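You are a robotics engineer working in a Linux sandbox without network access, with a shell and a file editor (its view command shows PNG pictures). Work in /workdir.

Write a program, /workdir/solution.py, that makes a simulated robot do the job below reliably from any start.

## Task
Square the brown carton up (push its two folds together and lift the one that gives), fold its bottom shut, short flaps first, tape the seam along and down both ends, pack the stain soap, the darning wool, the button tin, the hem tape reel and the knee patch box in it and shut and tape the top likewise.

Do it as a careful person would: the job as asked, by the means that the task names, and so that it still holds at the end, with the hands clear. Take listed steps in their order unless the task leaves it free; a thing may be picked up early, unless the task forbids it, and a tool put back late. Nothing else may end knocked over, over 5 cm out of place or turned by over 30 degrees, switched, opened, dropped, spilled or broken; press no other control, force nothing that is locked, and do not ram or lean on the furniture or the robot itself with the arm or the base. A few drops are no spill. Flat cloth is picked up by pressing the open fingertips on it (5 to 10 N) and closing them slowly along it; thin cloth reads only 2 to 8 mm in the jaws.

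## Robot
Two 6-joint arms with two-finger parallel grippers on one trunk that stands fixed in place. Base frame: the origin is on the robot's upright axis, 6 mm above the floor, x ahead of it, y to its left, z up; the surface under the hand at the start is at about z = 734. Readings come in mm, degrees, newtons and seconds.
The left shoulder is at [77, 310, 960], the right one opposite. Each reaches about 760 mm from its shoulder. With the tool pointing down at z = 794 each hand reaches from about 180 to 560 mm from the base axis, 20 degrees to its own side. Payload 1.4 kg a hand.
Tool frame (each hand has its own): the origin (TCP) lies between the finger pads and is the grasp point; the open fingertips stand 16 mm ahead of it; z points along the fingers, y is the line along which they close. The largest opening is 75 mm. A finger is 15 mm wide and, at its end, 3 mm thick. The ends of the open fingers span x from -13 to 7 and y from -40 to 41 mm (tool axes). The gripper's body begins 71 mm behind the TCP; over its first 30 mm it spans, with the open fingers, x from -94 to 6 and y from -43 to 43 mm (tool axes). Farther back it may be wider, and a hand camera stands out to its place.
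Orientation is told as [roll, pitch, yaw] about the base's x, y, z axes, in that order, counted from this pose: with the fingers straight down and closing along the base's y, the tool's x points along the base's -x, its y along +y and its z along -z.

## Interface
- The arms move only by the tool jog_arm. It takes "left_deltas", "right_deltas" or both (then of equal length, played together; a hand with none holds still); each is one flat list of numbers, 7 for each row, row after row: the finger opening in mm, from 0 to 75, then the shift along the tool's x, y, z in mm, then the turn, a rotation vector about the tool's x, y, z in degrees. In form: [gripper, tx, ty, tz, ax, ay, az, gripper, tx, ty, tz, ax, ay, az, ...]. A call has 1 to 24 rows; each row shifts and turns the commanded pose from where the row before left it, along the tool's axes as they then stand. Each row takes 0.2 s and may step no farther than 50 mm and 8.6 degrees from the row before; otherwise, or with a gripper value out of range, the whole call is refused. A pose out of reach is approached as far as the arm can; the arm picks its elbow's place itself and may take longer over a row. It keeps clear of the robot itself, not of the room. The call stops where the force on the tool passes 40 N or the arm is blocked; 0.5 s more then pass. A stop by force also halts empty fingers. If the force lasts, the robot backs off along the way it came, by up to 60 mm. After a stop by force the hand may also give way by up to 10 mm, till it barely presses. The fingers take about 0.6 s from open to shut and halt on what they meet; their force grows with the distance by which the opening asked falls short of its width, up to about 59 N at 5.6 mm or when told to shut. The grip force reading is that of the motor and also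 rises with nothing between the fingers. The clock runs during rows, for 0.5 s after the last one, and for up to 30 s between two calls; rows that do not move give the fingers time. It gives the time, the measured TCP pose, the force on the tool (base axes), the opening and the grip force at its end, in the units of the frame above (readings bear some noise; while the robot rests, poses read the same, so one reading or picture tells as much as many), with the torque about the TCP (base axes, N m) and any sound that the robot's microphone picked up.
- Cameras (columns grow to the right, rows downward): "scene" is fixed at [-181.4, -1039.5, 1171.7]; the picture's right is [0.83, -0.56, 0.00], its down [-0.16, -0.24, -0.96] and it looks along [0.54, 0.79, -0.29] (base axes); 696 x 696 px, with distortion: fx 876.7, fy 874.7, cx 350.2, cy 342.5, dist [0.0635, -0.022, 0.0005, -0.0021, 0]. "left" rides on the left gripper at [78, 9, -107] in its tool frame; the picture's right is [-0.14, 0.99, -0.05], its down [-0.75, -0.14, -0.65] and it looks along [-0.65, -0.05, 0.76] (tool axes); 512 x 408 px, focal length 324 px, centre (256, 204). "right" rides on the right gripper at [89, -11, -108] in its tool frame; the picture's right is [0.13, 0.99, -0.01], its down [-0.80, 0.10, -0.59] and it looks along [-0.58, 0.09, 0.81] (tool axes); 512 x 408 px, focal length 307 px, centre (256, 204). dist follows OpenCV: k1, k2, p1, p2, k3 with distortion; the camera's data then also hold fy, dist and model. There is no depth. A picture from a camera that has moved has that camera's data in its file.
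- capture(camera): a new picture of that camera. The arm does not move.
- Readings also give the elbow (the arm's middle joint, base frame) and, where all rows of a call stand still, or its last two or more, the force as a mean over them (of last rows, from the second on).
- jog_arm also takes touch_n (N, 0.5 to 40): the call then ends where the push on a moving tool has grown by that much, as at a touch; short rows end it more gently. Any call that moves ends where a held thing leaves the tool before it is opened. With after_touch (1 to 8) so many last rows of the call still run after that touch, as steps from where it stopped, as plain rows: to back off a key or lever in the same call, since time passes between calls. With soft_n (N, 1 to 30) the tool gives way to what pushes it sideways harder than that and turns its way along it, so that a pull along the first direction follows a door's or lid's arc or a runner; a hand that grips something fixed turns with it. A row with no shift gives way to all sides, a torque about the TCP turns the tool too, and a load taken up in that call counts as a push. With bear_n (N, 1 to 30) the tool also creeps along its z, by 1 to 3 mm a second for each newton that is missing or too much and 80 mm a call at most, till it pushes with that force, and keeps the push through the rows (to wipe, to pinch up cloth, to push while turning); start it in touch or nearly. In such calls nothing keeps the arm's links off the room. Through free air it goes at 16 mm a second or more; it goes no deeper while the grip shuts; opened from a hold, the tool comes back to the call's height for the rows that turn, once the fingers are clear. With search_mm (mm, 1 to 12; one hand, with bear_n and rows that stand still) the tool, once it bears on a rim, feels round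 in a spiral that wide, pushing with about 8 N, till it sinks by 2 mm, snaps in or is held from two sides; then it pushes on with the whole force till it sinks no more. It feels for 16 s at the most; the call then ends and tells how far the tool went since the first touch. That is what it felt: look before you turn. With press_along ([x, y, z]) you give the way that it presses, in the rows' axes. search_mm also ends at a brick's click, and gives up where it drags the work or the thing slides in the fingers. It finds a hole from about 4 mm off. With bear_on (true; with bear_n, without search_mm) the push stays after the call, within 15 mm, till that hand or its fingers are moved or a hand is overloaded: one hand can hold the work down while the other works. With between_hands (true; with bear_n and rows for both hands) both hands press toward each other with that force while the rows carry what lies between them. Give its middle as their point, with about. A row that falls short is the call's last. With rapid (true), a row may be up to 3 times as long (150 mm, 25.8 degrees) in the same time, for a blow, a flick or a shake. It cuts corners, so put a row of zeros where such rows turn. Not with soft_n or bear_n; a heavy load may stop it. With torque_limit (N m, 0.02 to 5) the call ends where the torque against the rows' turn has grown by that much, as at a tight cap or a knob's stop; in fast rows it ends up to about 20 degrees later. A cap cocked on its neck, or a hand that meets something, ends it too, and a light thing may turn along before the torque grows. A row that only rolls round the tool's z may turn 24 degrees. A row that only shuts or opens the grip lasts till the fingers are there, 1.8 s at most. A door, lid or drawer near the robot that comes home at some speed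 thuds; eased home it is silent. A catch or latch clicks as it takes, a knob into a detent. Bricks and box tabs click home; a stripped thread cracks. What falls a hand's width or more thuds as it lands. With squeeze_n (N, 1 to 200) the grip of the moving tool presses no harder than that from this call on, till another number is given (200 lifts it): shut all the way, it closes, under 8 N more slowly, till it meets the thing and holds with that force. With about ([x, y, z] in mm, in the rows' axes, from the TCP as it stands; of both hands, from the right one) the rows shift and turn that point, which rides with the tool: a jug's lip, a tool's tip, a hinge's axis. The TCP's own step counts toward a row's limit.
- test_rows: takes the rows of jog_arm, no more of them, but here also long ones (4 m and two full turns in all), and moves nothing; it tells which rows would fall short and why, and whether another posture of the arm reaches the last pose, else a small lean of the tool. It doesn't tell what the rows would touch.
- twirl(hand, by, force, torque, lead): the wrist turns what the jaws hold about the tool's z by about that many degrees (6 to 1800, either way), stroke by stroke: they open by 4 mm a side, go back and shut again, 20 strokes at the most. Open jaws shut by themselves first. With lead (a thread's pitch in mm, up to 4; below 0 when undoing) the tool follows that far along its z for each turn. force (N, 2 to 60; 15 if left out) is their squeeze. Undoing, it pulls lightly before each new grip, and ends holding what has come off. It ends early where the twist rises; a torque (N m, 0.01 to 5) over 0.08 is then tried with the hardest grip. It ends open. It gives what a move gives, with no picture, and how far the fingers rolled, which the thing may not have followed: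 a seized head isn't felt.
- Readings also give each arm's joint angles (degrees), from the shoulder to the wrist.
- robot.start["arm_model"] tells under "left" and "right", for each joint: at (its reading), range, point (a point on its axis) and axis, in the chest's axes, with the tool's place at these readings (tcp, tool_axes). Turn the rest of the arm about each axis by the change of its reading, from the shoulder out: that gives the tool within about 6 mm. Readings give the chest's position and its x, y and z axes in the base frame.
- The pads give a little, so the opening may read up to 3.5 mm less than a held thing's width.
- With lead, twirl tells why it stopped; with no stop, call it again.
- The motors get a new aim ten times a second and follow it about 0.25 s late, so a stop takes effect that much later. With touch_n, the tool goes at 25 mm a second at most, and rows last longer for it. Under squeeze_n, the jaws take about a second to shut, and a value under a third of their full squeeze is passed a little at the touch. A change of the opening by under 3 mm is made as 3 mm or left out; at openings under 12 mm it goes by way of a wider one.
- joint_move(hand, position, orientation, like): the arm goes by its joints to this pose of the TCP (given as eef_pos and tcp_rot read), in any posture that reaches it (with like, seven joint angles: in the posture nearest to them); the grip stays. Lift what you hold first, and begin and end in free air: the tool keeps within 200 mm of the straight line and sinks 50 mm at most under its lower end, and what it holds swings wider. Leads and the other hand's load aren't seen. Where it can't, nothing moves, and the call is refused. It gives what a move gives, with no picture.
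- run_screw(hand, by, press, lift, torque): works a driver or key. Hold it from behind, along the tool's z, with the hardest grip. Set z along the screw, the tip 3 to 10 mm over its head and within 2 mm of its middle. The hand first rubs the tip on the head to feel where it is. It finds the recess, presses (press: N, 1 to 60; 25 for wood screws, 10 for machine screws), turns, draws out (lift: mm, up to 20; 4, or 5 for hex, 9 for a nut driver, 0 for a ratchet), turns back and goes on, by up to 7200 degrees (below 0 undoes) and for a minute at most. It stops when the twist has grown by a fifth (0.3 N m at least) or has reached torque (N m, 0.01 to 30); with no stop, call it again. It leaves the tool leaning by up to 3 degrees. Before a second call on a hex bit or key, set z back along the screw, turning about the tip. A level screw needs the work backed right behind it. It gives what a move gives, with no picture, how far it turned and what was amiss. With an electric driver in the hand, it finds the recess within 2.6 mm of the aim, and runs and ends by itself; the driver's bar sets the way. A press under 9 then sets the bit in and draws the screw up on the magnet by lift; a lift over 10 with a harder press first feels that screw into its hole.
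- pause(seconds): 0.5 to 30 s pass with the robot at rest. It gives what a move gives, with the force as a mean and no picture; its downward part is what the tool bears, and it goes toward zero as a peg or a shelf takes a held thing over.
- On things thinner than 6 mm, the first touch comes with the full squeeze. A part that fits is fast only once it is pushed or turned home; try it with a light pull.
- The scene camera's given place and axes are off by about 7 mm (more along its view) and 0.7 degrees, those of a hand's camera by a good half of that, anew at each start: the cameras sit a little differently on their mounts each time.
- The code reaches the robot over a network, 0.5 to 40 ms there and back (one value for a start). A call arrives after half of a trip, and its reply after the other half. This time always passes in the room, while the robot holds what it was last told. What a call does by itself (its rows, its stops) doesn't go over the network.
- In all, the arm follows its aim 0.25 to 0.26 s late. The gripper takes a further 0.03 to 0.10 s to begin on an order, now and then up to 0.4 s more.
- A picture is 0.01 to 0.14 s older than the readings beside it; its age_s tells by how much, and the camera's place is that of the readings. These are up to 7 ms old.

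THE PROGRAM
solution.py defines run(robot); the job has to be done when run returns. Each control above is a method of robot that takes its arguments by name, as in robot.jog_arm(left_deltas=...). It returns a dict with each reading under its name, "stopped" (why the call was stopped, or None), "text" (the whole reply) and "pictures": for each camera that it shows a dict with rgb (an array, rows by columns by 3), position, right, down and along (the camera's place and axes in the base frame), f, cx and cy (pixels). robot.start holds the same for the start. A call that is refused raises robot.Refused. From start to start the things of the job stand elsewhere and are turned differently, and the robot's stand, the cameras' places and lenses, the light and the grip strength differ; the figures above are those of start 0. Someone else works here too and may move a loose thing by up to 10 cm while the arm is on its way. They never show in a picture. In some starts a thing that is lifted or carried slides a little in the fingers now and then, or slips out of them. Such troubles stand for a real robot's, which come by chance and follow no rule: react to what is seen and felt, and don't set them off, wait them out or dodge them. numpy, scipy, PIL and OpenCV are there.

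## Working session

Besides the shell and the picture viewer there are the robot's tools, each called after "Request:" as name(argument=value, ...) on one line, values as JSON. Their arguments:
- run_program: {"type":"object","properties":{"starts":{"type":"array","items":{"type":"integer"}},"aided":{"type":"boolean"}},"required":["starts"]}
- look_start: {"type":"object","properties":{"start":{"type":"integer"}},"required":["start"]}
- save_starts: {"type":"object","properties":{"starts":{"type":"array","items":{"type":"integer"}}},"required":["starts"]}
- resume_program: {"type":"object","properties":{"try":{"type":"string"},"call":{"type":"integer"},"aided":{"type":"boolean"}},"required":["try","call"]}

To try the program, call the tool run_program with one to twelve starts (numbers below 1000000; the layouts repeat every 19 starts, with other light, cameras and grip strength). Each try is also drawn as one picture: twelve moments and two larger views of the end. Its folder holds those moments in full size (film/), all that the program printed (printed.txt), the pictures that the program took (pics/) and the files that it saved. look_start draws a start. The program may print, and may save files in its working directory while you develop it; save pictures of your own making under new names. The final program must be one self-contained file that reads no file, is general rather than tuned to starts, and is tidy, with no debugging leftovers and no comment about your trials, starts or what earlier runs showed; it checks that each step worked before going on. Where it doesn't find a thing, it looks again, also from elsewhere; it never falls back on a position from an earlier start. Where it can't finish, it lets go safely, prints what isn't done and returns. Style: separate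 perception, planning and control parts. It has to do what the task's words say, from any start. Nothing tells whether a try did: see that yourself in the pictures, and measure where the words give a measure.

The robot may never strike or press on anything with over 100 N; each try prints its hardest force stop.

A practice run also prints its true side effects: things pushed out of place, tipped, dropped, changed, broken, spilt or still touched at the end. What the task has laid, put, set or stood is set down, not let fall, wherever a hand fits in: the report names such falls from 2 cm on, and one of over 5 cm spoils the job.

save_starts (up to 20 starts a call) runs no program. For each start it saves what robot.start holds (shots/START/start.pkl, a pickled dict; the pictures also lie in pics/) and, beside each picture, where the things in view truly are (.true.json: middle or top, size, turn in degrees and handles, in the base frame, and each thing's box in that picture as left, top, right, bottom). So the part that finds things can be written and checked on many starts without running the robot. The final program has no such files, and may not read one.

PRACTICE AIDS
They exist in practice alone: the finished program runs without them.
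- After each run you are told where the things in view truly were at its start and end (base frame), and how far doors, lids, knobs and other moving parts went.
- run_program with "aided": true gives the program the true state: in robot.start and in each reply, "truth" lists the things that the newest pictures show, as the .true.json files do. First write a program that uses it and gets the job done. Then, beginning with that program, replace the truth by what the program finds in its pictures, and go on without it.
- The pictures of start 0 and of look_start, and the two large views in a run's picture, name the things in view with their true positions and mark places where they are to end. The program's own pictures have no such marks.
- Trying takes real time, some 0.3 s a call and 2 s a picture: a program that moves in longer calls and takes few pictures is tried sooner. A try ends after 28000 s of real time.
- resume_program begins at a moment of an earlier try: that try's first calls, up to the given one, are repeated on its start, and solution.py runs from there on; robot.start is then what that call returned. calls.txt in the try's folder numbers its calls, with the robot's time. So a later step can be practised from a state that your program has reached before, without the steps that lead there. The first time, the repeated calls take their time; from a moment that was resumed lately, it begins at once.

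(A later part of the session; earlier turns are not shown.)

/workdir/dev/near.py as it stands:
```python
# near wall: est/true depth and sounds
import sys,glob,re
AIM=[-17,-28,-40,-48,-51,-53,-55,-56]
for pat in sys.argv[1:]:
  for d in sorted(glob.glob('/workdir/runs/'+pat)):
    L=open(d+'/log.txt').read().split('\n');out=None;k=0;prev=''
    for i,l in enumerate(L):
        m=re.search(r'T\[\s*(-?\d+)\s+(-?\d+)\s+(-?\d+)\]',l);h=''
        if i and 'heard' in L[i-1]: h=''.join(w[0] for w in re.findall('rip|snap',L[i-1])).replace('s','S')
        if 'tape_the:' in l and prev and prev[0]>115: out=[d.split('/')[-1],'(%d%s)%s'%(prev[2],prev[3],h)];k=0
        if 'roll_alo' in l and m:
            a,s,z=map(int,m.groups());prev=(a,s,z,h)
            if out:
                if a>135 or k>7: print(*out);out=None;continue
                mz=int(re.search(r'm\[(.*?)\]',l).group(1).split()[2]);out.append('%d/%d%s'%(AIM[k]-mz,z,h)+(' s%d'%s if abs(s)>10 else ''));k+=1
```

Request:
run_program(starts=[215,217,223,226,227,228,229,230,231,232,233,234], aided=true)

```text
start 215: the program ran to its end; ended at 2041 s after 983 calls; force stops 0; side effects: none; picture: runs/115_start215/film.png
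truly, at the start (base frame, mm): brown carton middle [488.0, -57.0, 750.0], turned -84.0 degrees; stain soap middle [485.0, 163.0, 768.0], turned 95.0 degrees; brown carton inside top [443.0, -62.0, 826.0], turned -84.0 degrees; darning wool middle [353.0, 201.0, 774.0], turned 70.0 degrees; button tin middle [368.0, 126.0, 767.0], turned 10.0 degrees; hem tape reel middle [458.0, 238.0, 768.0], turned -122.0 degrees; knee patch box middle [535.0, 250.0, 765.0], turned -31.0 degrees; brown carton left bottom flap middle [400.0, -31.0, 756.0], turned to 0.0 degrees (shut 90.0, open 0.0); brown carton front bottom flap middle [399.0, -67.0, 750.0], turned to 0.0 degrees (shut 90.0, open 0.0); brown carton back bottom flap middle [415.0, -216.0, 759.0], turned to 0.0 degrees (shut 90.0, open 0.0); brown carton left wall middle [484.0, -22.0, 756.0], turned to 2.0 degrees (shut 90.0, open 0.0); brown carton right bottom flap middle [422.0, -250.0, 752.0], turned to -0.0 degrees (shut 90.0, open 0.0); brown carton back wall middle [503.0, -206.0, 759.0], turned to 178.0 degrees (shut 90.0, open 0.0); brown carton left top flap middle [568.0, -14.0, 756.0], turned to 0.0 degrees (shut 90.0, open 0.0); brown carton right wall middle [507.0, -242.0, 752.0], turned to 2.0 degrees (shut 90.0, open 0.0); brown carton front top flap middle [576.0, -48.0, 750.0], turned to 0.0 degrees (shut 90.0, open 0.0)
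truly, at the end (base frame, mm): brown carton middle [476.0, -112.0, 800.0], turned -1.0 degrees; brown carton left top flap middle [405.0, -187.0, 847.0], turned to 90.2 degrees (shut 90.0, open 0.0); brown carton back top flap middle [481.0, -228.0, 851.0], turned to 90.3 degrees (shut 90.0, open 0.0); brown carton left wall middle [367.0, -188.0, 800.0], turned to 87.4 degrees (shut 90.0, open 0.0); brown carton back wall middle [481.0, -266.0, 800.0], turned to 92.6 degrees (shut 90.0, open 0.0); brown carton front top flap middle [475.0, -150.0, 851.0], turned to 90.3 degrees (shut 90.0, open 0.0); goods board middle [458.0, 196.0, 751.0], turned -65.0 degrees; brown carton right top flap middle [552.0, -191.0, 847.0], turned to 90.1 degrees (shut 90.0, open 0.0); brown carton back bottom flap middle [481.0, -228.0, 750.0], turned to 90.0 degrees (shut 90.0, open 0.0); red tape gun middle [570.0, -446.0, 777.0], turned 10.0 degrees
truly, parts that move: brown carton left bottom flap turns from 90 (shut) to 0 (open) degrees: 0 at the start, 0 to 152.6 on the way, 89.7 at the end; brown carton front bottom flap turns from 90 (shut) to 0 (open) degrees: 0 at the start, -4.8 to 90.4 on the way, 90 at the end; brown carton back bottom flap turns from 90 (shut) to 0 (open) degrees: 0 at the start, -9.8 to 90.4 on the way, 90 at the end; brown carton left wall turns from 90 (shut) to 0 (open) degrees: 2 at the start, 2 to 135 on the way, 87.4 at the end; brown carton right bottom flap turns from 90 (shut) to 0 (open) degrees: -0 at the start, -0 to 150.9 on the way, 89.7 at the end; brown carton back wall turns from 90 (shut) to 0 (open) degrees: 178 at the start, 45 to 178 on the way, 92.6 at the end; brown carton left top flap turns from 90 (shut) to 0 (open) degrees: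 0 at the start, 0 to 150.9 on the way, 90.2 at the end; brown carton right wall turns from 90 (shut) to 0 (open) degrees: 2 at the start, 2 to 135 on the way, 87.4 at the end
883 Setback: a move was cut short (stopped in row 2 (left hand): the arm was blocked (hand on something outside); the commanded pose is now the measured one).
981 The carton is packed and sealed.

start 217: the program ran to its end; ended at 1830 s after 888 calls; force stops 0; side effects: none; picture: runs/115_start217/film.png
truly, at the start (base frame, mm): brown carton middle [526.0, -53.0, 752.0], turned -95.0 degrees; stain soap middle [537.0, 215.0, 770.0], turned 165.0 degrees; brown carton inside top [482.0, -49.0, 828.0], turned -95.0 degrees; darning wool middle [366.0, 217.0, 776.0], turned 38.0 degrees; button tin middle [345.0, 134.0, 769.0], turned 156.0 degrees; hem tape reel middle [439.0, 232.0, 770.0], turned -178.0 degrees; knee patch box middle [473.0, 146.0, 767.0], turned 3.0 degrees; brown carton back bottom flap middle [424.0, -194.0, 761.0], turned to 0.0 degrees (shut 90.0, open 0.0); brown carton front bottom flap middle [438.0, -44.0, 752.0], turned to 0.0 degrees (shut 90.0, open 0.0); brown carton left bottom flap middle [445.0, -10.0, 758.0], turned to 0.0 degrees (shut 90.0, open 0.0); brown carton right bottom flap middle [424.0, -229.0, 754.0], turned to -0.0 degrees (shut 90.0, open 0.0); goods board middle [450.0, 188.0, 753.0], turned -80.0 degrees; brown carton back wall middle [512.0, -202.0, 761.0], turned to 178.0 degrees (shut 90.0, open 0.0); brown carton left wall middle [529.0, -18.0, 758.0], turned to 2.0 degrees (shut 90.0, open 0.0); brown carton back top flap middle [601.0, -210.0, 761.0], turned to 0.0 degrees (shut 90.0, open 0.0);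 brown carton front top flap middle [615.0, -61.0, 752.0], turned to 0.0 degrees (shut 90.0, open 0.0)
truly, at the end (base frame, mm): brown carton middle [468.0, -97.0, 802.0], turned 1.0 degrees; brown carton left top flap middle [399.0, -173.0, 849.0], turned to 90.2 degrees (shut 90.0, open 0.0); brown carton back top flap middle [476.0, -212.0, 853.0], turned to 90.3 degrees (shut 90.0, open 0.0); brown carton left wall middle [360.0, -176.0, 802.0], turned to 87.5 degrees (shut 90.0, open 0.0); brown carton back wall middle [477.0, -250.0, 802.0], turned to 92.5 degrees (shut 90.0, open 0.0); goods board middle [450.0, 188.0, 753.0], turned -80.0 degrees; brown carton front top flap middle [468.0, -135.0, 853.0], turned to 90.3 degrees (shut 90.0, open 0.0); red tape gun middle [581.0, -458.0, 779.0], turned 5.0 degrees
truly, parts that move: brown carton back bottom flap turns from 90 (shut) to 0 (open) degrees: 0 at the start, -10 to 90.4 on the way, 90 at the end; brown carton front bottom flap turns from 90 (shut) to 0 (open) degrees: 0 at the start, -4.3 to 90.4 on the way, 90 at the end; brown carton left bottom flap turns from 90 (shut) to 0 (open) degrees: 0 at the start, 0 to 151.3 on the way, 89.7 at the end; brown carton right bottom flap turns from 90 (shut) to 0 (open) degrees: -0 at the start, -0 to 151.1 on the way, 89.7 at the end; brown carton back wall turns from 90 (shut) to 0 (open) degrees: 178 at the start, 45 to 178 on the way, 92.5 at the end; brown carton left wall turns from 90 (shut) to 0 (open) degrees: 2 at the start, 2 to 135 on the way, 87.5 at the end; brown carton back top flap turns from 90 (shut) to 0 (open) degrees: 0 at the start, -3.2 to 90.3 on the way, 90.3 at the end; brown carton front top flap turns from 90 (shut) to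 0 (open) degrees: 0 at the start, -1.5 to 90.4 on the way, 90.3 at the end
886 The carton is packed and sealed.

start 223: the program ran to its end; ended at 1865 s after 868 calls; force stops 0; side effects: none; picture: runs/115_start223/film.png
truly, at the start (base frame, mm): stain soap middle [427.0, 4.0, 765.0], turned -117.0 degrees; brown carton inside top [408.0, -238.0, 823.0], turned -97.0 degrees; darning wool middle [366.0, 94.0, 771.0], turned 21.0 degrees; button tin middle [332.0, 18.0, 764.0], turned 147.0 degrees; hem tape reel middle [457.0, 77.0, 765.0], turned 128.0 degrees; knee patch box middle [536.0, -22.0, 762.0], turned -85.0 degrees; brown carton left bottom flap middle [372.0, -198.0, 753.0], turned to 0.0 degrees (shut 90.0, open 0.0); brown carton front bottom flap middle [364.0, -232.0, 747.0], turned to 0.0 degrees (shut 90.0, open 0.0); brown carton back bottom flap middle [344.0, -381.0, 756.0], turned to 0.0 degrees (shut 90.0, open 0.0); brown carton left wall middle [456.0, -209.0, 753.0], turned to 2.0 degrees (shut 90.0, open 0.0); brown carton right bottom flap middle [344.0, -416.0, 749.0], turned to -0.0 degrees (shut 90.0, open 0.0); brown carton back wall middle [433.0, -392.0, 756.0], turned to 178.0 degrees (shut 90.0, open 0.0); brown carton right wall middle [428.0, -427.0, 749.0], turned to 2.0 degrees (shut 90.0, open 0.0); brown carton left top flap middle [541.0, -220.0, 753.0], turned to 0.0 degrees (shut 90.0, open 0.0); brown carton front top flap middle [540.0, -255.0, 747.0], turned to 0.0 degrees (shut 90.0, open 0.0); brown carton back top flap middle [521.0, -404.0, 756.0], turned to 0.0 degrees (shut 90.0, open 0.0)
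truly, at the end (base frame, mm): brown carton middle [486.0, -120.0, 797.0], turned -4.0 degrees; brown carton left top flap middle [410.0, -190.0, 844.0], turned to 90.2 degrees (shut 90.0, open 0.0); brown carton back top flap middle [484.0, -235.0, 848.0], turned to 90.3 degrees (shut 90.0, open 0.0); brown carton left wall middle [372.0, -189.0, 797.0], turned to 87.5 degrees (shut 90.0, open 0.0); brown carton back wall middle [481.0, -273.0, 797.0], turned to 92.5 degrees (shut 90.0, open 0.0); brown carton front top flap middle [483.0, -158.0, 848.0], turned to 90.3 degrees (shut 90.0, open 0.0); red tape gun middle [343.0, -634.0, 774.0], turned -15.0 degrees; brown carton back bottom flap middle [484.0, -235.0, 747.0], turned to 90.0 degrees (shut 90.0, open 0.0)
truly, parts that move: brown carton left bottom flap turns from 90 (shut) to 0 (open) degrees: 0 at the start, -0.1 to 152.7 on the way, 89.7 at the end; brown carton front bottom flap turns from 90 (shut) to 0 (open) degrees: 0 at the start, -3.4 to 90.4 on the way, 90 at the end; brown carton back bottom flap turns from 90 (shut) to 0 (open) degrees: 0 at the start, -16 to 90.4 on the way, 90 at the end; brown carton left wall turns from 90 (shut) to 0 (open) degrees: 2 at the start, 2 to 135 on the way, 87.5 at the end; brown carton right bottom flap turns from 90 (shut) to 0 (open) degrees: -0 at the start, -0 to 151.8 on the way, 89.7 at the end; brown carton back wall turns from 90 (shut) to 0 (open) degrees: 178 at the start, 45 to 178 on the way, 92.5 at the end; brown carton right wall turns from 90 (shut) to 0 (open) degrees: 2 at the start, 2 to 135 on the way, 87.5 at the end; brown carton left top flap turns from 90 (shut) to 0 (open) degrees: 0 at the start, 0 to 149.7 on the way, 90.2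 at the end
866 The carton is packed and sealed.

start 226: the program ran to its end; ended at 1550 s after 774 calls; force stops 0; side effects: none; picture: runs/115_start226/film.png
truly, at the start (base frame, mm): stain soap middle [552.0, 26.0, 769.0], turned 116.0 degrees; brown carton inside top [416.0, -274.0, 827.0], turned -82.0 degrees; darning wool middle [460.0, -3.0, 775.0], turned 54.0 degrees; button tin middle [363.0, 1.0, 768.0], turned -107.0 degrees; hem tape reel middle [461.0, 111.0, 769.0], turned 20.0 degrees; knee patch box middle [378.0, 88.0, 766.0], turned -180.0 degrees; brown carton left bottom flap middle [372.0, -245.0, 757.0], turned to 0.0 degrees (shut 90.0, open 0.0); brown carton front bottom flap middle [372.0, -280.0, 750.0], turned to 0.0 degrees (shut 90.0, open 0.0); brown carton left wall middle [456.0, -233.0, 757.0], turned to 2.0 degrees (shut 90.0, open 0.0); brown carton back bottom flap middle [393.0, -429.0, 760.0], turned to 0.0 degrees (shut 90.0, open 0.0); brown carton left top flap middle [540.0, -222.0, 757.0], turned to 0.0 degrees (shut 90.0, open 0.0); brown carton right bottom flap middle [401.0, -463.0, 753.0], turned to -0.0 degrees (shut 90.0, open 0.0); brown carton back wall middle [481.0, -417.0, 760.0], turned to 178.0 degrees (shut 90.0, open 0.0); brown carton front top flap middle [549.0, -256.0, 750.0], turned to 0.0 degrees (shut 90.0, open 0.0); brown carton right wall middle [485.0, -452.0, 753.0], turned to 2.0 degrees (shut 90.0, open 0.0); brown carton back top flap middle [569.0, -405.0, 760.0], turned to 0.0 degrees (shut 90.0, open 0.0)
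truly, at the end (base frame, mm): brown carton middle [503.0, -204.0, 801.0], turned -84.0 degrees; stain soap middle [499.0, 48.0, 769.0], turned 14.0 degrees; darning wool middle [444.0, -18.0, 775.0], turned 53.0 degrees; button tin middle [363.0, 1.0, 768.0], turned -107.0 degrees; hem tape reel middle [460.0, 113.0, 769.0], turned 20.0 degrees; knee patch box middle [378.0, 88.0, 766.0], turned -180.0 degrees; brown carton right top flap middle [438.0, -326.0, 886.0], turned to -0.0 degrees (shut 90.0, open 0.0); brown carton back top flap middle [349.0, -225.0, 890.0], turned to -1.4 degrees (shut 90.0, open 0.0); brown carton right wall middle [437.0, -326.0, 801.0], turned to 87.6 degrees (shut 90.0, open 0.0); brown carton back wall middle [350.0, -225.0, 801.0], turned to 92.4 degrees (shut 90.0, open 0.0); brown carton front top flap middle [502.0, -204.0, 890.0], turned to 0.4 degrees (shut 90.0, open 0.0); brown carton right bottom flap middle [432.0, -288.0, 754.0], turned to 90.0 degrees (shut 90.0, open 0.0); brown carton left top flap middle [415.0, -103.0, 886.0], turned to 0.0 degrees (shut 90.0, open 0.0); brown carton back bottom flap middle [388.0, -221.0, 751.0], turned to 90.2 degrees (shut 90.0, open 0.0); red tape gun middle [398.0, -628.0, 778.0], turned -25.0 degrees; brown carton front bottom flap middle [465.0, -208.0, 751.0], turned to 90.3 degrees (shut 90.0, open 0.0)
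truly, parts that move: brown carton left bottom flap turns from 90 (shut) to 0 (open) degrees: 0 at the start, -0.1 to 154 on the way, 90 at the end; brown carton front bottom flap turns from 90 (shut) to 0 (open) degrees: 0 at the start, -4.4 to 90.4 on the way, 90.3 at the end; brown carton left wall turns from 90 (shut) to 0 (open) degrees: 2 at the start, 2 to 135 on the way, 87.6 at the end; brown carton back bottom flap turns from 90 (shut) to 0 (open) degrees: 0 at the start, -17.8 to 90.4 on the way, 90.2 at the end; brown carton left top flap turns from 90 (shut) to 0 (open) degrees: 0 at the start, 0 to 0 on the way, 0 at the end; brown carton right bottom flap turns from 90 (shut) to 0 (open) degrees: -0 at the start, -0.1 to 152.8 on the way, 90 at the end; brown carton back wall turns from 90 (shut) to 0 (open) degrees: 178 at the start, 45 to 178 on the way, 92.4 at the end; brown carton front top flap turns from 90 (shut) to 0 (open) degrees: 0 at the start, -1.4 to 1.9 on the way, 0.4 at the end
476 Setback: the fingers did not get round the stain soap.
525 Setback: the fingers did not get round the stain soap.
574 Setback: the fingers did not get round the stain soap.
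620 Setback: the fingers did not get round the stain soap.
666 Setback: the fingers did not get round the stain soap.
712 Setback: the fingers did not get round the stain soap.
763 Not done: pack the goods, fold the top shut, tape the top (the stain soap is not in the carton).

start 227: the program ran to its end; ended at 1959 s after 910 calls; force stops 0; side effects: none; picture: runs/115_start227/film.png
truly, at the start (base frame, mm): brown carton middle [436.0, -278.0, 747.0], turned -91.0 degrees; stain soap middle [422.0, 54.0, 765.0], turned -92.0 degrees; brown carton inside top [391.0, -277.0, 824.0], turned -91.0 degrees; darning wool middle [478.0, -37.0, 771.0], turned -136.0 degrees; button tin middle [393.0, -18.0, 765.0], turned 170.0 degrees; hem tape reel middle [502.0, 55.0, 765.0], turned 165.0 degrees; knee patch box middle [588.0, -9.0, 762.0], turned 116.0 degrees; brown carton left bottom flap middle [351.0, -242.0, 753.0], turned to 0.0 degrees (shut 90.0, open 0.0); brown carton front bottom flap middle [347.0, -277.0, 747.0], turned to 0.0 degrees (shut 90.0, open 0.0); brown carton left wall middle [436.0, -243.0, 753.0], turned to 2.0 degrees (shut 90.0, open 0.0); brown carton back bottom flap middle [345.0, -427.0, 756.0], turned to 0.0 degrees (shut 90.0, open 0.0); brown carton back wall middle [434.0, -428.0, 756.0], turned to 178.0 degrees (shut 90.0, open 0.0); brown carton right bottom flap middle [349.0, -462.0, 749.0], turned to -0.0 degrees (shut 90.0, open 0.0); brown carton left top flap middle [521.0, -244.0, 753.0], turned to 0.0 degrees (shut 90.0, open 0.0); brown carton front top flap middle [525.0, -279.0, 747.0], turned to 0.0 degrees (shut 90.0, open 0.0); brown carton right wall middle [434.0, -463.0, 749.0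], turned to 2.0 degrees (shut 90.0, open 0.0)
truly, at the end (base frame, mm): brown carton middle [491.0, -133.0, 797.0], turned -6.0 degrees; brown carton left top flap middle [413.0, -201.0, 844.0], turned to 90.1 degrees (shut 90.0, open 0.0); brown carton back top flap middle [486.0, -249.0, 848.0], turned to 90.3 degrees (shut 90.0, open 0.0); brown carton left wall middle [375.0, -199.0, 797.0], turned to 87.5 degrees (shut 90.0, open 0.0); brown carton back wall middle [482.0, -287.0, 797.0], turned to 92.5 degrees (shut 90.0, open 0.0); brown carton front top flap middle [487.0, -171.0, 848.0], turned to 90.3 degrees (shut 90.0, open 0.0); red tape gun middle [326.0, -657.0, 774.0], turned -7.0 degrees; brown carton back bottom flap middle [486.0, -249.0, 747.0], turned to 90.0 degrees (shut 90.0, open 0.0)
truly, parts that move: brown carton left bottom flap turns from 90 (shut) to 0 (open) degrees: 0 at the start, 0 to 152 on the way, 89.7 at the end; brown carton front bottom flap turns from 90 (shut) to 0 (open) degrees: 0 at the start, -3.3 to 90.4 on the way, 90 at the end; brown carton left wall turns from 90 (shut) to 0 (open) degrees: 2 at the start, 2 to 135 on the way, 87.5 at the end; brown carton back bottom flap turns from 90 (shut) to 0 (open) degrees: 0 at the start, -17.5 to 90.4 on the way, 90 at the end; brown carton back wall turns from 90 (shut) to 0 (open) degrees: 178 at the start, 45 to 178 on the way, 92.5 at the end; brown carton right bottom flap turns from 90 (shut) to 0 (open) degrees: -0 at the start, -0 to 152.1 on the way, 89.7 at the end; brown carton left top flap turns from 90 (shut) to 0 (open) degrees: 0 at the start, -0.1 to 150 on the way, 90.1 at the end; brown carton front top flap turns from 90 (shut) to 0 (open) degrees: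 0 at the start, -3 to 90.3 on the way, 90.3 at the end
315 Setback: the gun does not sit well in the fingers.
908 The carton is packed and sealed.

start 228: the program ran to its end; ended at 2224 s after 1098 calls; force stops 0; side effects: none; picture: runs/115_start228/film.png
truly, at the start (base frame, mm): stain soap middle [551.0, 109.0, 753.0], turned -174.0 degrees; brown carton inside top [454.0, -152.0, 812.0], turned -72.0 degrees; darning wool middle [459.0, 69.0, 759.0], turned 110.0 degrees; button tin middle [356.0, 53.0, 753.0], turned -112.0 degrees; hem tape reel middle [458.0, 171.0, 753.0], turned 121.0 degrees; knee patch box middle [358.0, 139.0, 750.0], turned -122.0 degrees; brown carton front bottom flap middle [412.0, -166.0, 735.0], turned to 0.0 degrees (shut 90.0, open 0.0); brown carton left bottom flap middle [405.0, -131.0, 741.0], turned to 0.0 degrees (shut 90.0, open 0.0); brown carton back bottom flap middle [458.0, -308.0, 744.0], turned to 0.0 degrees (shut 90.0, open 0.0); brown carton left wall middle [486.0, -105.0, 741.0], turned to 2.0 degrees (shut 90.0, open 0.0); brown carton right bottom flap middle [472.0, -341.0, 738.0], turned to -0.0 degrees (shut 90.0, open 0.0); brown carton back wall middle [542.0, -281.0, 744.0], turned to 178.0 degrees (shut 90.0, open 0.0); brown carton right wall middle [553.0, -315.0, 738.0], turned to 2.0 degrees (shut 90.0, open 0.0); brown carton left top flap middle [567.0, -79.0, 741.0], turned to 0.0 degrees (shut 90.0, open 0.0); brown carton front top flap middle [581.0, -111.0, 735.0], turned to 0.0 degrees (shut 90.0, open 0.0); brown carton back top flap middle [627.0, -254.0, 744.0], turned to 0.0 degrees (shut 90.0, open 0.0)
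truly, at the end (base frame, mm): brown carton middle [479.0, -112.0, 786.0], turned -1.0 degrees; brown carton left top flap middle [407.0, -186.0, 832.0], turned to 90.1 degrees (shut 90.0, open 0.0); brown carton back top flap middle [483.0, -227.0, 836.0], turned to 90.3 degrees (shut 90.0, open 0.0); brown carton left wall middle [369.0, -187.0, 786.0], turned to 87.6 degrees (shut 90.0, open 0.0); brown carton back wall middle [482.0, -265.0, 786.0], turned to 92.4 degrees (shut 90.0, open 0.0); brown carton front top flap middle [479.0, -150.0, 836.0], turned to 90.3 degrees (shut 90.0, open 0.0); red tape gun middle [487.0, -552.0, 762.0], turned -7.0 degrees; goods board middle [466.0, 112.0, 736.0], turned -84.0 degrees; brown carton back bottom flap middle [483.0, -227.0, 735.0], turned to 90.0 degrees (shut 90.0, open 0.0)
truly, parts that move: brown carton front bottom flap turns from 90 (shut) to 0 (open) degrees: 0 at the start, -3.7 to 90.4 on the way, 90 at the end; brown carton left bottom flap turns from 90 (shut) to 0 (open) degrees: 0 at the start, -0.2 to 153.6 on the way, 89.7 at the end; brown carton back bottom flap turns from 90 (shut) to 0 (open) degrees: 0 at the start, -10.3 to 90.4 on the way, 90 at the end; brown carton left wall turns from 90 (shut) to 0 (open) degrees: 2 at the start, 2 to 135 on the way, 87.6 at the end; brown carton right bottom flap turns from 90 (shut) to 0 (open) degrees: -0 at the start, -0.1 to 152.5 on the way, 89.7 at the end; brown carton back wall turns from 90 (shut) to 0 (open) degrees: 178 at the start, 45 to 178 on the way, 92.4 at the end; brown carton right wall turns from 90 (shut) to 0 (open) degrees: 2 at the start, 2 to 135 on the way, 87.6 at the end; brown carton left top flap turns from 90 (shut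) to 0 (open) degrees: 0 at the start, 0 to 148.9 on the way, 90.1 at the end
390 Setback: a move was cut short (stopped in row 2 (left hand): the arm was blocked (hand on something outside); the commanded pose is now the measured one).
472 Setback: a move was cut short (stopped in row 2 (left hand): the arm was blocked (hand on something outside); the commanded pose is now the measured one).
619 Setback: a thing slipped out of the fingers.
1096 The carton is packed and sealed.

start 229: the program ran to its end; ended at 2049 s after 980 calls; force stops 0; side effects: none; picture: runs/115_start229/film.png
truly, at the start (base frame, mm): stain soap middle [466.0, 32.0, 768.0], turned -96.0 degrees; brown carton inside top [409.0, -153.0, 826.0], turned -117.0 degrees; darning wool middle [561.0, 55.0, 774.0], turned 8.0 degrees; button tin middle [335.0, 49.0, 767.0], turned 97.0 degrees; hem tape reel middle [454.0, 135.0, 768.0], turned -34.0 degrees; knee patch box middle [373.0, 132.0, 765.0], turned -39.0 degrees; brown carton back bottom flap middle [302.0, -267.0, 759.0], turned to 0.0 degrees (shut 90.0, open 0.0); brown carton back wall middle [381.0, -307.0, 759.0], turned to 178.0 degrees (shut 90.0, open 0.0); brown carton front bottom flap middle [370.0, -133.0, 749.0], turned to 0.0 degrees (shut 90.0, open 0.0); brown carton right bottom flap middle [290.0, -300.0, 752.0], turned to -0.0 degrees (shut 90.0, open 0.0); brown carton left bottom flap middle [389.0, -104.0, 756.0], turned to 0.0 degrees (shut 90.0, open 0.0); brown carton right wall middle [365.0, -339.0, 752.0], turned to 2.0 degrees (shut 90.0, open 0.0); brown carton left wall middle [465.0, -142.0, 756.0], turned to 2.0 degrees (shut 90.0, open 0.0); brown carton back top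 flap middle [460.0, -348.0, 759.0], turned to 0.0 degrees (shut 90.0, open 0.0); brown carton right top flap middle [441.0, -377.0, 752.0], turned to -0.0 degrees (shut 90.0, open 0.0); brown carton front top flap middle [528.0, -214.0, 749.0], turned to 0.0 degrees (shut 90.0, open 0.0)
truly, at the end (base frame, mm): brown carton middle [463.0, -85.0, 800.0], turned 1.0 degrees; brown carton left top flap middle [394.0, -162.0, 846.0], turned to 91.6 degrees (shut 90.0, open 0.0); brown carton back top flap middle [472.0, -201.0, 851.0], turned to 90.3 degrees (shut 90.0, open 0.0); brown carton left wall middle [356.0, -164.0, 800.0], turned to 87.4 degrees (shut 90.0, open 0.0); brown carton back wall middle [472.0, -239.0, 800.0], turned to 92.6 degrees (shut 90.0, open 0.0); red tape gun middle [398.0, -598.0, 777.0], turned -1.0 degrees; brown carton front top flap middle [464.0, -124.0, 851.0], turned to 90.3 degrees (shut 90.0, open 0.0); brown carton right top flap middle [541.0, -163.0, 847.0], turned to 90.4 degrees (shut 90.0, open 0.0); brown carton back bottom flap middle [472.0, -201.0, 749.0], turned to 90.0 degrees (shut 90.0, open 0.0); goods board middle [457.0, 82.0, 751.0], turned -94.0 degrees
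truly, parts that move: brown carton back bottom flap turns from 90 (shut) to 0 (open) degrees: 0 at the start, -11.1 to 90.4 on the way, 90 at the end; brown carton back wall turns from 90 (shut) to 0 (open) degrees: 178 at the start, 45 to 178 on the way, 92.6 at the end; brown carton front bottom flap turns from 90 (shut) to 0 (open) degrees: 0 at the start, -3.3 to 90.4 on the way, 90 at the end; brown carton right bottom flap turns from 90 (shut) to 0 (open) degrees: -0 at the start, -0.8 to 152.4 on the way, 89.7 at the end; brown carton left bottom flap turns from 90 (shut) to 0 (open) degrees: 0 at the start, -1.1 to 154.4 on the way, 89.7 at the end; brown carton right wall turns from 90 (shut) to 0 (open) degrees: 2 at the start, 2 to 135 on the way, 87.4 at the end; brown carton left wall turns from 90 (shut) to 0 (open) degrees: 2 at the start, 2 to 135 on the way, 87.4 at the end; brown carton back top flap turns from 90 (shut) to 0 (open) degrees: 0 at the start, -1.4 to 90.3 on the way, 90.3 at the end
367 Setback: a move was cut short (stopped in row 2 (left hand): the arm was blocked (hand on something outside); the commanded pose is now the measured one).
978 The carton is packed and sealed.

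start 230: the program ran to its end; ended at 1845 s after 883 calls; force stops 0; side effects: none; picture: runs/115_start230/film.png
truly, at the start (base frame, mm): stain soap middle [464.0, 35.0, 769.0], turned -59.0 degrees; brown carton inside top [449.0, -172.0, 827.0], turned -104.0 degrees; darning wool middle [369.0, 96.0, 775.0], turned -112.0 degrees; button tin middle [374.0, 11.0, 768.0], turned 32.0 degrees; hem tape reel middle [453.0, 136.0, 769.0], turned 9.0 degrees; knee patch box middle [564.0, 79.0, 766.0], turned -171.0 degrees; brown carton front bottom flap middle [406.0, -162.0, 751.0], turned to 0.0 degrees (shut 90.0, open 0.0); brown carton left bottom flap middle [418.0, -128.0, 757.0], turned to 0.0 degrees (shut 90.0, open 0.0); brown carton back bottom flap middle [370.0, -307.0, 760.0], turned to 0.0 degrees (shut 90.0, open 0.0); brown carton right bottom flap middle [366.0, -342.0, 753.0], turned to -0.0 degrees (shut 90.0, open 0.0); brown carton left wall middle [500.0, -148.0, 757.0], turned to 2.0 degrees (shut 90.0, open 0.0); brown carton back wall middle [457.0, -328.0, 760.0], turned to 178.0 degrees (shut 90.0, open 0.0); brown carton right wall middle [448.0, -362.0, 753.0], turned to 2.0 degrees (shut 90.0, open 0.0); brown carton left top flap middle [583.0, -168.0, 757.0], turned to 0.0 degrees (shut 90.0, open 0.0); brown carton front top flap middle [578.0, -203.0, 751.0], turned to 0.0 degrees (shut 90.0, open 0.0); brown carton back top flap middle [543.0, -349.0, 760.0], turned to 0.0 degrees (shut 90.0, open 0.0)
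truly, at the end (base frame, mm): brown carton middle [475.0, -104.0, 801.0], turned -1.0 degrees; brown carton left top flap middle [404.0, -178.0, 848.0], turned to 90.1 degrees (shut 90.0, open 0.0); brown carton back top flap middle [480.0, -219.0, 852.0], turned to 90.3 degrees (shut 90.0, open 0.0); brown carton left wall middle [365.0, -180.0, 801.0], turned to 87.4 degrees (shut 90.0, open 0.0); brown carton back wall middle [480.0, -257.0, 801.0], turned to 92.6 degrees (shut 90.0, open 0.0); red tape gun middle [427.0, -592.0, 778.0], turned -2.0 degrees; brown carton front top flap middle [475.0, -142.0, 852.0], turned to 90.3 degrees (shut 90.0, open 0.0); brown carton back bottom flap middle [480.0, -219.0, 751.0], turned to 90.0 degrees (shut 90.0, open 0.0); goods board middle [472.0, 76.0, 752.0], turned -75.0 degrees
truly, parts that move: brown carton front bottom flap turns from 90 (shut) to 0 (open) degrees: 0 at the start, -4.6 to 90.4 on the way, 90 at the end; brown carton left bottom flap turns from 90 (shut) to 0 (open) degrees: 0 at the start, 0 to 152.8 on the way, 89.7 at the end; brown carton back bottom flap turns from 90 (shut) to 0 (open) degrees: 0 at the start, -14.9 to 90.4 on the way, 90 at the end; brown carton right bottom flap turns from 90 (shut) to 0 (open) degrees: -0 at the start, -0 to 152.3 on the way, 89.7 at the end; brown carton left wall turns from 90 (shut) to 0 (open) degrees: 2 at the start, 2 to 135 on the way, 87.4 at the end; brown carton back wall turns from 90 (shut) to 0 (open) degrees: 178 at the start, 45 to 178 on the way, 92.6 at the end; brown carton right wall turns from 90 (shut) to 0 (open) degrees: 2 at the start, 2 to 135 on the way, 87.4 at the end; brown carton left top flap turns from 90 (shut) to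 0 (open) degrees: 0 at the start, 0 to 150.3 on the way, 90.1 at the end
881 The carton is packed and sealed.

start 231: the program ran to its end; ended at 1821 s after 869 calls; force stops 0; side effects: none; picture: runs/115_start231/film.png
truly, at the start (base frame, mm): brown carton middle [419.0, -223.0, 740.0], turned -99.0 degrees; stain soap middle [578.0, 30.0, 758.0], turned 43.0 degrees; brown carton inside top [375.0, -216.0, 817.0], turned -99.0 degrees; darning wool middle [480.0, -8.0, 764.0], turned 47.0 degrees; button tin middle [387.0, -15.0, 758.0], turned -169.0 degrees; hem tape reel middle [507.0, 75.0, 758.0], turned 131.0 degrees; knee patch box middle [390.0, 68.0, 755.0], turned -131.0 degrees; brown carton front bottom flap middle [332.0, -209.0, 740.0], turned to 0.0 degrees (shut 90.0, open 0.0); brown carton left bottom flap middle [341.0, -175.0, 746.0], turned to 0.0 degrees (shut 90.0, open 0.0); brown carton left wall middle [425.0, -188.0, 746.0], turned to 2.0 degrees (shut 90.0, open 0.0); brown carton back bottom flap middle [307.0, -356.0, 749.0], turned to 0.0 degrees (shut 90.0, open 0.0); brown carton back wall middle [395.0, -371.0, 749.0], turned to 178.0 degrees (shut 90.0, open 0.0); brown carton right bottom flap middle [305.0, -392.0, 743.0], turned to -0.0 degrees (shut 90.0, open 0.0); brown carton left top flap middle [509.0, -202.0, 746.0], turned to 0.0 degrees (shut 90.0, open 0.0); brown carton front top flap middle [507.0, -237.0, 740.0], turned to 0.0 degrees (shut 90.0, open 0.0); brown carton back top flap middle [483.0, -385.0, 749.0], turned to 0.0 degrees (shut 90.0, open 0.0)
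truly, at the end (base frame, mm): brown carton middle [489.0, -123.0, 791.0], turned -2.0 degrees; brown carton left top flap middle [415.0, -195.0, 837.0], turned to 90.2 degrees (shut 90.0, open 0.0); brown carton back top flap middle [491.0, -238.0, 841.0], turned to 90.3 degrees (shut 90.0, open 0.0); brown carton left wall middle [377.0, -195.0, 791.0], turned to 87.5 degrees (shut 90.0, open 0.0); brown carton back wall middle [489.0, -277.0, 791.0], turned to 92.5 degrees (shut 90.0, open 0.0); brown carton front top flap middle [487.0, -161.0, 841.0], turned to 90.3 degrees (shut 90.0, open 0.0); red tape gun middle [357.0, -622.0, 767.0], turned -3.0 degrees
truly, parts that move: brown carton front bottom flap turns from 90 (shut) to 0 (open) degrees: 0 at the start, -3.7 to 90.4 on the way, 90 at the end; brown carton left bottom flap turns from 90 (shut) to 0 (open) degrees: 0 at the start, -3 to 152.9 on the way, 89.7 at the end; brown carton left wall turns from 90 (shut) to 0 (open) degrees: 2 at the start, 2 to 135 on the way, 87.5 at the end; brown carton back bottom flap turns from 90 (shut) to 0 (open) degrees: 0 at the start, -19.9 to 90.4 on the way, 90 at the end; brown carton back wall turns from 90 (shut) to 0 (open) degrees: 178 at the start, 45 to 178 on the way, 92.5 at the end; brown carton right bottom flap turns from 90 (shut) to 0 (open) degrees: -0 at the start, -0 to 151.4 on the way, 89.7 at the end; brown carton left top flap turns from 90 (shut) to 0 (open) degrees: 0 at the start, 0 to 149.8 on the way, 90.2 at the end; brown carton front top flap turns from 90 (shut) to 0 (open) degrees: 0 at the start, -1.9 to 90.3 on the way, 90.3 at the end
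867 The carton is packed and sealed.

start 232: the program ran to its end; ended at 1815 s after 879 calls; force stops 0; side effects: none; picture: runs/115_start232/film.png
truly, at the start (base frame, mm): brown carton middle [520.0, -47.0, 742.0], turned -99.0 degrees; stain soap middle [547.0, 156.0, 760.0], turned -47.0 degrees; brown carton inside top [476.0, -40.0, 818.0], turned -99.0 degrees; darning wool middle [445.0, 144.0, 766.0], turned 94.0 degrees; button tin middle [357.0, 157.0, 759.0], turned 121.0 degrees; hem tape reel middle [463.0, 224.0, 760.0], turned -5.0 degrees; knee patch box middle [381.0, 236.0, 757.0], turned -175.0 degrees; brown carton front bottom flap middle [433.0, -33.0, 742.0], turned to 0.0 degrees (shut 90.0, open 0.0); brown carton back bottom flap middle [409.0, -181.0, 751.0], turned to 0.0 degrees (shut 90.0, open 0.0); brown carton left bottom flap middle [442.0, 1.0, 748.0], turned to 0.0 degrees (shut 90.0, open 0.0); brown carton right bottom flap middle [407.0, -216.0, 744.0], turned to -0.0 degrees (shut 90.0, open 0.0); brown carton back wall middle [496.0, -195.0, 751.0], turned to 178.0 degrees (shut 90.0, open 0.0); brown carton left wall middle [526.0, -12.0, 748.0], turned to 2.0 degrees (shut 90.0, open 0.0); brown carton right wall middle [490.0, -230.0, 744.0], turned to 2.0 degrees (shut 90.0, open 0.0); goods board middle [451.0, 185.0, 743.0], turned -96.0 degrees; brown carton left top flap middle [610.0, -26.0, 748.0], turned to 0.0 degrees (shut 90.0, open 0.0)
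truly, at the end (base frame, mm): brown carton middle [474.0, -120.0, 792.0], turned -1.0 degrees; brown carton left top flap middle [400.0, -194.0, 839.0], turned to 90.1 degrees (shut 90.0, open 0.0); brown carton back top flap middle [475.0, -236.0, 843.0], turned to 90.3 degrees (shut 90.0, open 0.0); brown carton left wall middle [362.0, -194.0, 792.0], turned to 88.5 degrees (shut 90.0, open 0.0); brown carton back wall middle [474.0, -274.0, 792.0], turned to 91.5 degrees (shut 90.0, open 0.0); brown carton front top flap middle [473.0, -158.0, 843.0], turned to 90.3 degrees (shut 90.0, open 0.0); goods board middle [451.0, 185.0, 743.0], turned -96.0 degrees; brown carton right top flap middle [547.0, -200.0, 839.0], turned to 90.2 degrees (shut 90.0, open 0.0); brown carton back bottom flap middle [475.0, -236.0, 742.0], turned to 90.0 degrees (shut 90.0, open 0.0); red tape gun middle [555.0, -465.0, 769.0], turned 33.0 degrees
truly, parts that move: brown carton front bottom flap turns from 90 (shut) to 0 (open) degrees: 0 at the start, -4 to 90.4 on the way, 90 at the end; brown carton back bottom flap turns from 90 (shut) to 0 (open) degrees: 0 at the start, -10.3 to 90.4 on the way, 90 at the end; brown carton left bottom flap turns from 90 (shut) to 0 (open) degrees: 0 at the start, 0 to 152.2 on the way, 89.7 at the end; brown carton right bottom flap turns from 90 (shut) to 0 (open) degrees: -0 at the start, -0.1 to 152.6 on the way, 89.7 at the end; brown carton back wall turns from 90 (shut) to 0 (open) degrees: 178 at the start, 45 to 178 on the way, 91.5 at the end; brown carton left wall turns from 90 (shut) to 0 (open) degrees: 2 at the start, 2 to 135 on the way, 88.5 at the end; brown carton right wall turns from 90 (shut) to 0 (open) degrees: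 2 at the start, 2 to 135 on the way, 88.5 at the end; brown carton left top flap turns from 90 (shut) to 0 (open) degrees: 0 at the start, 0 to 147.6 on the way, 90.1 at the end
877 The carton is packed and sealed.

start 233: the program ran to its end; ended at 1883 s after 902 calls; force stops 0; side effects: none; picture: runs/115_start233/film.png
truly, at the start (base frame, mm): stain soap middle [377.0, 186.0, 763.0], turned 97.0 degrees; brown carton inside top [424.0, -112.0, 822.0], turned -97.0 degrees; darning wool middle [451.0, 122.0, 769.0], turned -119.0 degrees; button tin middle [349.0, 96.0, 763.0], turned 165.0 degrees; hem tape reel middle [455.0, 202.0, 763.0], turned -130.0 degrees; knee patch box middle [558.0, 150.0, 760.0], turned 85.0 degrees; brown carton left bottom flap middle [389.0, -72.0, 752.0], turned to 0.0 degrees (shut 90.0, open 0.0); brown carton front bottom flap middle [380.0, -107.0, 745.0], turned to 0.0 degrees (shut 90.0, open 0.0); brown carton back bottom flap middle [361.0, -255.0, 754.0], turned to 0.0 degrees (shut 90.0, open 0.0); brown carton left wall middle [473.0, -83.0, 752.0], turned to 2.0 degrees (shut 90.0, open 0.0); brown carton right bottom flap middle [360.0, -291.0, 748.0], turned to -0.0 degrees (shut 90.0, open 0.0); brown carton back wall middle [449.0, -267.0, 754.0], turned to 178.0 degrees (shut 90.0, open 0.0); brown carton right wall middle [444.0, -302.0, 748.0], turned to 2.0 degrees (shut 90.0, open 0.0); brown carton left top flap middle [557.0, -94.0, 752.0], turned to 0.0 degrees (shut 90.0, open 0.0); goods board middle [458.0, 139.0, 746.0], turned -90.0 degrees; brown carton front top flap middle [556.0, -130.0, 745.0], turned to 0.0 degrees (shut 90.0, open 0.0)
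truly, at the end (base frame, mm): brown carton middle [482.0, -119.0, 796.0], turned -2.0 degrees; brown carton left top flap middle [409.0, -192.0, 841.0], turned to 91.7 degrees (shut 90.0, open 0.0); brown carton back top flap middle [485.0, -235.0, 846.0], turned to 90.3 degrees (shut 90.0, open 0.0); brown carton left wall middle [371.0, -193.0, 796.0], turned to 87.5 degrees (shut 90.0, open 0.0); brown carton back wall middle [484.0, -273.0, 796.0], turned to 92.5 degrees (shut 90.0, open 0.0); brown carton front top flap middle [481.0, -157.0, 846.0], turned to 90.3 degrees (shut 90.0, open 0.0); red tape gun middle [481.0, -512.0, 772.0], turned 9.0 degrees; goods board middle [465.0, 141.0, 746.0], turned -90.0 degrees; brown carton right top flap middle [557.0, -200.0, 842.0], turned to 90.4 degrees (shut 90.0, open 0.0); brown carton back bottom flap middle [485.0, -235.0, 745.0], turned to 90.0 degrees (shut 90.0, open 0.0)
truly, parts that move: brown carton left bottom flap turns from 90 (shut) to 0 (open) degrees: 0 at the start, 0 to 153.8 on the way, 89.7 at the end; brown carton front bottom flap turns from 90 (shut) to 0 (open) degrees: 0 at the start, -4.5 to 90.4 on the way, 90 at the end; brown carton back bottom flap turns from 90 (shut) to 0 (open) degrees: 0 at the start, -9.5 to 90.4 on the way, 90 at the end; brown carton left wall turns from 90 (shut) to 0 (open) degrees: 2 at the start, 2 to 135 on the way, 87.5 at the end; brown carton right bottom flap turns from 90 (shut) to 0 (open) degrees: -0 at the start, -0 to 152.1 on the way, 89.7 at the end; brown carton back wall turns from 90 (shut) to 0 (open) degrees: 178 at the start, 45 to 178 on the way, 92.5 at the end; brown carton right wall turns from 90 (shut) to 0 (open) degrees: 2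 at the start, 2 to 135 on the way, 87.5 at the end; brown carton left top flap turns from 90 (shut) to 0 (open) degrees: 0 at the start, 0 to 152.9 on the way, 91.7 at the end
482 Setback: the fingers did not get round the darning wool.
900 The carton is packed and sealed.

start 234: the program ran to its end; ended at 2486 s after 1225 calls; force stops 0; side effects: none; picture: runs/115_start234/film.png
truly, at the start (base frame, mm): brown carton middle [488.0, -57.0, 750.0], turned -84.0 degrees; stain soap middle [485.0, 163.0, 768.0], turned 95.0 degrees; brown carton inside top [443.0, -62.0, 827.0], turned -84.0 degrees; darning wool middle [353.0, 201.0, 774.0], turned 70.0 degrees; button tin middle [368.0, 126.0, 768.0], turned 10.0 degrees; hem tape reel middle [458.0, 237.0, 768.0], turned -122.0 degrees; knee patch box middle [535.0, 250.0, 765.0], turned -31.0 degrees; brown carton front bottom flap middle [399.0, -67.0, 750.0], turned to 0.0 degrees (shut 90.0, open 0.0); brown carton left bottom flap middle [400.0, -31.0, 756.0], turned to 0.0 degrees (shut 90.0, open 0.0); brown carton back bottom flap middle [415.0, -216.0, 759.0], turned to 0.0 degrees (shut 90.0, open 0.0); brown carton left wall middle [484.0, -23.0, 756.0], turned to 2.0 degrees (shut 90.0, open 0.0); brown carton right bottom flap middle [422.0, -250.0, 752.0], turned to -0.0 degrees (shut 90.0, open 0.0); brown carton back wall middle [503.0, -207.0, 759.0], turned to 178.0 degrees (shut 90.0, open 0.0); brown carton right wall middle [507.0, -242.0, 752.0], turned to 2.0 degrees (shut 90.0, open 0.0); brown carton left top flap middle [568.0, -14.0, 756.0], turned to 0.0 degrees (shut 90.0, open 0.0); brown carton front top flap middle [576.0, -48.0, 750.0], turned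 to 0.0 degrees (shut 90.0, open 0.0)
truly, at the end (base frame, mm): brown carton middle [475.0, -85.0, 800.0], turned 1.0 degrees; brown carton left top flap middle [406.0, -162.0, 847.0], turned to 90.9 degrees (shut 90.0, open 0.0); brown carton back top flap middle [483.0, -200.0, 851.0], turned to 90.3 degrees (shut 90.0, open 0.0); brown carton left wall middle [368.0, -164.0, 800.0], turned to 87.7 degrees (shut 90.0, open 0.0); brown carton back wall middle [484.0, -238.0, 800.0], turned to 92.3 degrees (shut 90.0, open 0.0); goods board middle [458.0, 198.0, 751.0], turned -65.0 degrees; brown carton front top flap middle [476.0, -123.0, 851.0], turned to 90.3 degrees (shut 90.0, open 0.0); brown carton back bottom flap middle [483.0, -200.0, 750.0], turned to 90.0 degrees (shut 90.0, open 0.0); red tape gun middle [569.0, -445.0, 777.0], turned 10.0 degrees
truly, parts that move: brown carton front bottom flap turns from 90 (shut) to 0 (open) degrees: 0 at the start, -3.3 to 90.5 on the way, 90 at the end; brown carton left bottom flap turns from 90 (shut) to 0 (open) degrees: 0 at the start, -1.5 to 152.8 on the way, 89.7 at the end; brown carton back bottom flap turns from 90 (shut) to 0 (open) degrees: 0 at the start, -9.6 to 90.4 on the way, 90 at the end; brown carton left wall turns from 90 (shut) to 0 (open) degrees: 2 at the start, 2 to 135 on the way, 87.7 at the end; brown carton right bottom flap turns from 90 (shut) to 0 (open) degrees: -0 at the start, -0 to 152.6 on the way, 89.7 at the end; brown carton back wall turns from 90 (shut) to 0 (open) degrees: 178 at the start, 45 to 178 on the way, 92.3 at the end; brown carton right wall turns from 90 (shut) to 0 (open) degrees: 2 at the start, 2 to 135 on the way, 87.7 at the end; brown carton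 left top flap turns from 90 (shut) to 0 (open) degrees: 0 at the start, -0.2 to 152.7 on the way, 90.9 at the end
356 Setback: a move was cut short (stopped in row 2 (left hand): the arm was blocked (hand on something outside); the commanded pose is now the measured one).
435 Setback: a move was cut short (stopped in row 2 (left hand): the arm was blocked (hand on something outside); the commanded pose is now the measured one).
1044 Setback: a move was cut short (stopped in row 2 (left hand): the arm was blocked (hand on something outside); the commanded pose is now the measured one).
1132 Setback: a move was cut short (stopped in row 2 (left hand): the arm was blocked (hand on something outside); the commanded pose is now the measured one).
1223 The carton is packed and sealed.
```

```bash
cd /workdir; dev/show 115_start215 862 876 200 | cut -c1-200; dev/show 115_start234 328 348 200 | cut -c1-200; python3 dev/near.py '115_*'
```

```text
862 roll_alo:103 R[349 -180 856] m[19 -11 6] F[4 3 -2] g22 held[3 2 -2] T[122 -12 4] lean 47 yaw -0 roll -3
863 roll_alo:103 R[341 -184 857] m[13 -7 5] F[2 2 1] g22 held[3 2 -1] T[130 -7 6] lean 48 yaw 0 roll -2
864 roll_alo:103 R[330 -186 848] m[11 -4 6] F[2 2 -1] g22 held[3 1 -1] T[141 -5 -4] lean 48 yaw 1 roll -2
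865 roll_alo:103 R[331 -188 838] m[9 -2 6] F[3 2 -1] g22 held[4 2 -2] T[139 -3 -14] lean 49 yaw 0 roll -1
866 roll_alo:103 R[345 -190 836] m[2 0 2] F[5 2 -1] g22 held[5 0 -2] T[125 1 -18] lean 51 yaw 0 roll 0
867 hold_aga:131 L[518 -138 864] m[-3 7 -16] F[-2 0 -21] g0
868 roll_alo:103 R[346 -191 833] m[2 1 1] F[6 1 1] g22 held[4 1 -3] T[125 1 -21] lean 50 yaw 0 roll 0
  # 869 ['heard: rip', 'stopped in row 2 (left hand): the arm was blocked (hand on something outside); the commanded pose is now the measured one']
871 hold_aga:131 L[513 -140 861] m[0 0 0] F[0 0 -1] g0
872 back_off:70 L[491 -107 905] m[1 4 -2] F[-1 2 2] g0
873 back_off:70 R[235 -178 1011] m[1 0 4] F[0 -1 4] g22 held[2 1 -2]
874 == find_held [267 -197 1002] y-7 
      true [273 -195 998] y-7 was [270 -196 1000] y-8
  # 875 ['heard: snap']
  # 328 ['heard: rip']
328 roll_alo:103 R[510 -205 937] m[1 1 0] F[-2 1 -6] g22 held[3 2 0] T[-55 1 11] lean 36 yaw 1 roll 0
  # 329 ['heard: rip']
329 roll_alo:103 R[482 -199 938] m[3 -3 0] F[-2 1 -7] g22 held[2 4 -1] T[-26 -5 12] lean 38 yaw 1 roll -1
  # 330 ['heard: rip']
330 roll_alo:103 R[450 -192 939] m[6 -7 0] F[-2 0 -6] g22 held[2 4 -2] T[8 -7 11] lean 40 yaw 0 roll -1
  # 331 ['heard: rip, rip']
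331 roll_alo:103 R[421 -191 938] m[5 -5 1] F[-2 -1 -5] g22 held[3 4 -1] T[35 -7 11] lean 43 yaw 0 roll -1
  # 332 ['heard: rip']
332 roll_alo:103 R[396 -190 939] m[4 -3 -1] F[-1 0 -7] g22 held[3 5 -2] T[59 -7 12] lean 45 yaw 0 roll -1
  # 333 ['heard: rip']
333 roll_alo:103 R[380 -191 939] m[2 -1 1] F[-1 1 -7] g22 held[3 4 -2] T[77 -4 11] lean 46 yaw 1 roll -1
334 roll_alo:103 R[369 -189 937] m[2 -1 2] F[-1 1 -7] g22 held[2 5 -1] T[87 -4 11] lean 48 yaw 1 roll -1
  # 335 ['heard: rip']
335 roll_alo:103 R[361 -189 937] m[2 -1 1] F[1 2 -9] g22 held[2 5 -1] T[94 -4 11] lean 49 yaw 1 roll -1
336 roll_alo:103 R[356 -189 937] m[2 0 0] F[1 3 -9] g22 held[3 4 -1] T[99 -4 12] lean 49 yaw 1 roll -1
337 roll_alo:103 R[347 -181 941] m[5 -8 -4] F[2 2 -2] g22 held[4 3 -4] T[108 -8 11] lean 49 yaw -0 roll -1
338 roll_alo:103 R[342 -175 941] m[9 -13 -4] F[0 0 1] g22 held[5 4 -4] T[113 -13 12] lean 50 yaw -1 roll -2
339 roll_alo:103 R[322 -177 931] m[14 -10 6] F[2 1 0] g22 held[5 4 -6] T[135 -9 0] lean 47 yaw -0 roll -2
340 roll_alo:103 R[308 -179 917] m[16 -7 12] F[2 1 1] g22 held[5 3 -6] T[147 -6 -14] lean 46 yaw 1 roll -2
341 roll_alo:103 R[313 -187 908] m[9 1 11] F[1 0 2] g22 held[5 3 -6] T[140 2 -23] lean 48 yaw 1 roll -0
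342 roll_alo:103 R[327 -190 902] m[3 4 10] F[0 -2 6] g22 held[5 2 -5] T[126 5 -28] lean 49 yaw 2 roll 1
  # 343 ['stopped in row 2 (left hand): the arm was blocked (hand on something outside); the commanded pose is now the measured one']
345 hold_aga:131 L[510 -152 935] m[0 0 -1] F[0 -1 -1] g0
346 back_off:70 L[489 -114 973] m[0 1 3] F[0 1 1] g0
347 == find_held [254 -185 1018] y-15 
      true [262 -182 1012] y-13 was [256 -185 1016] y-15
  # 348 ['heard: snap']
```

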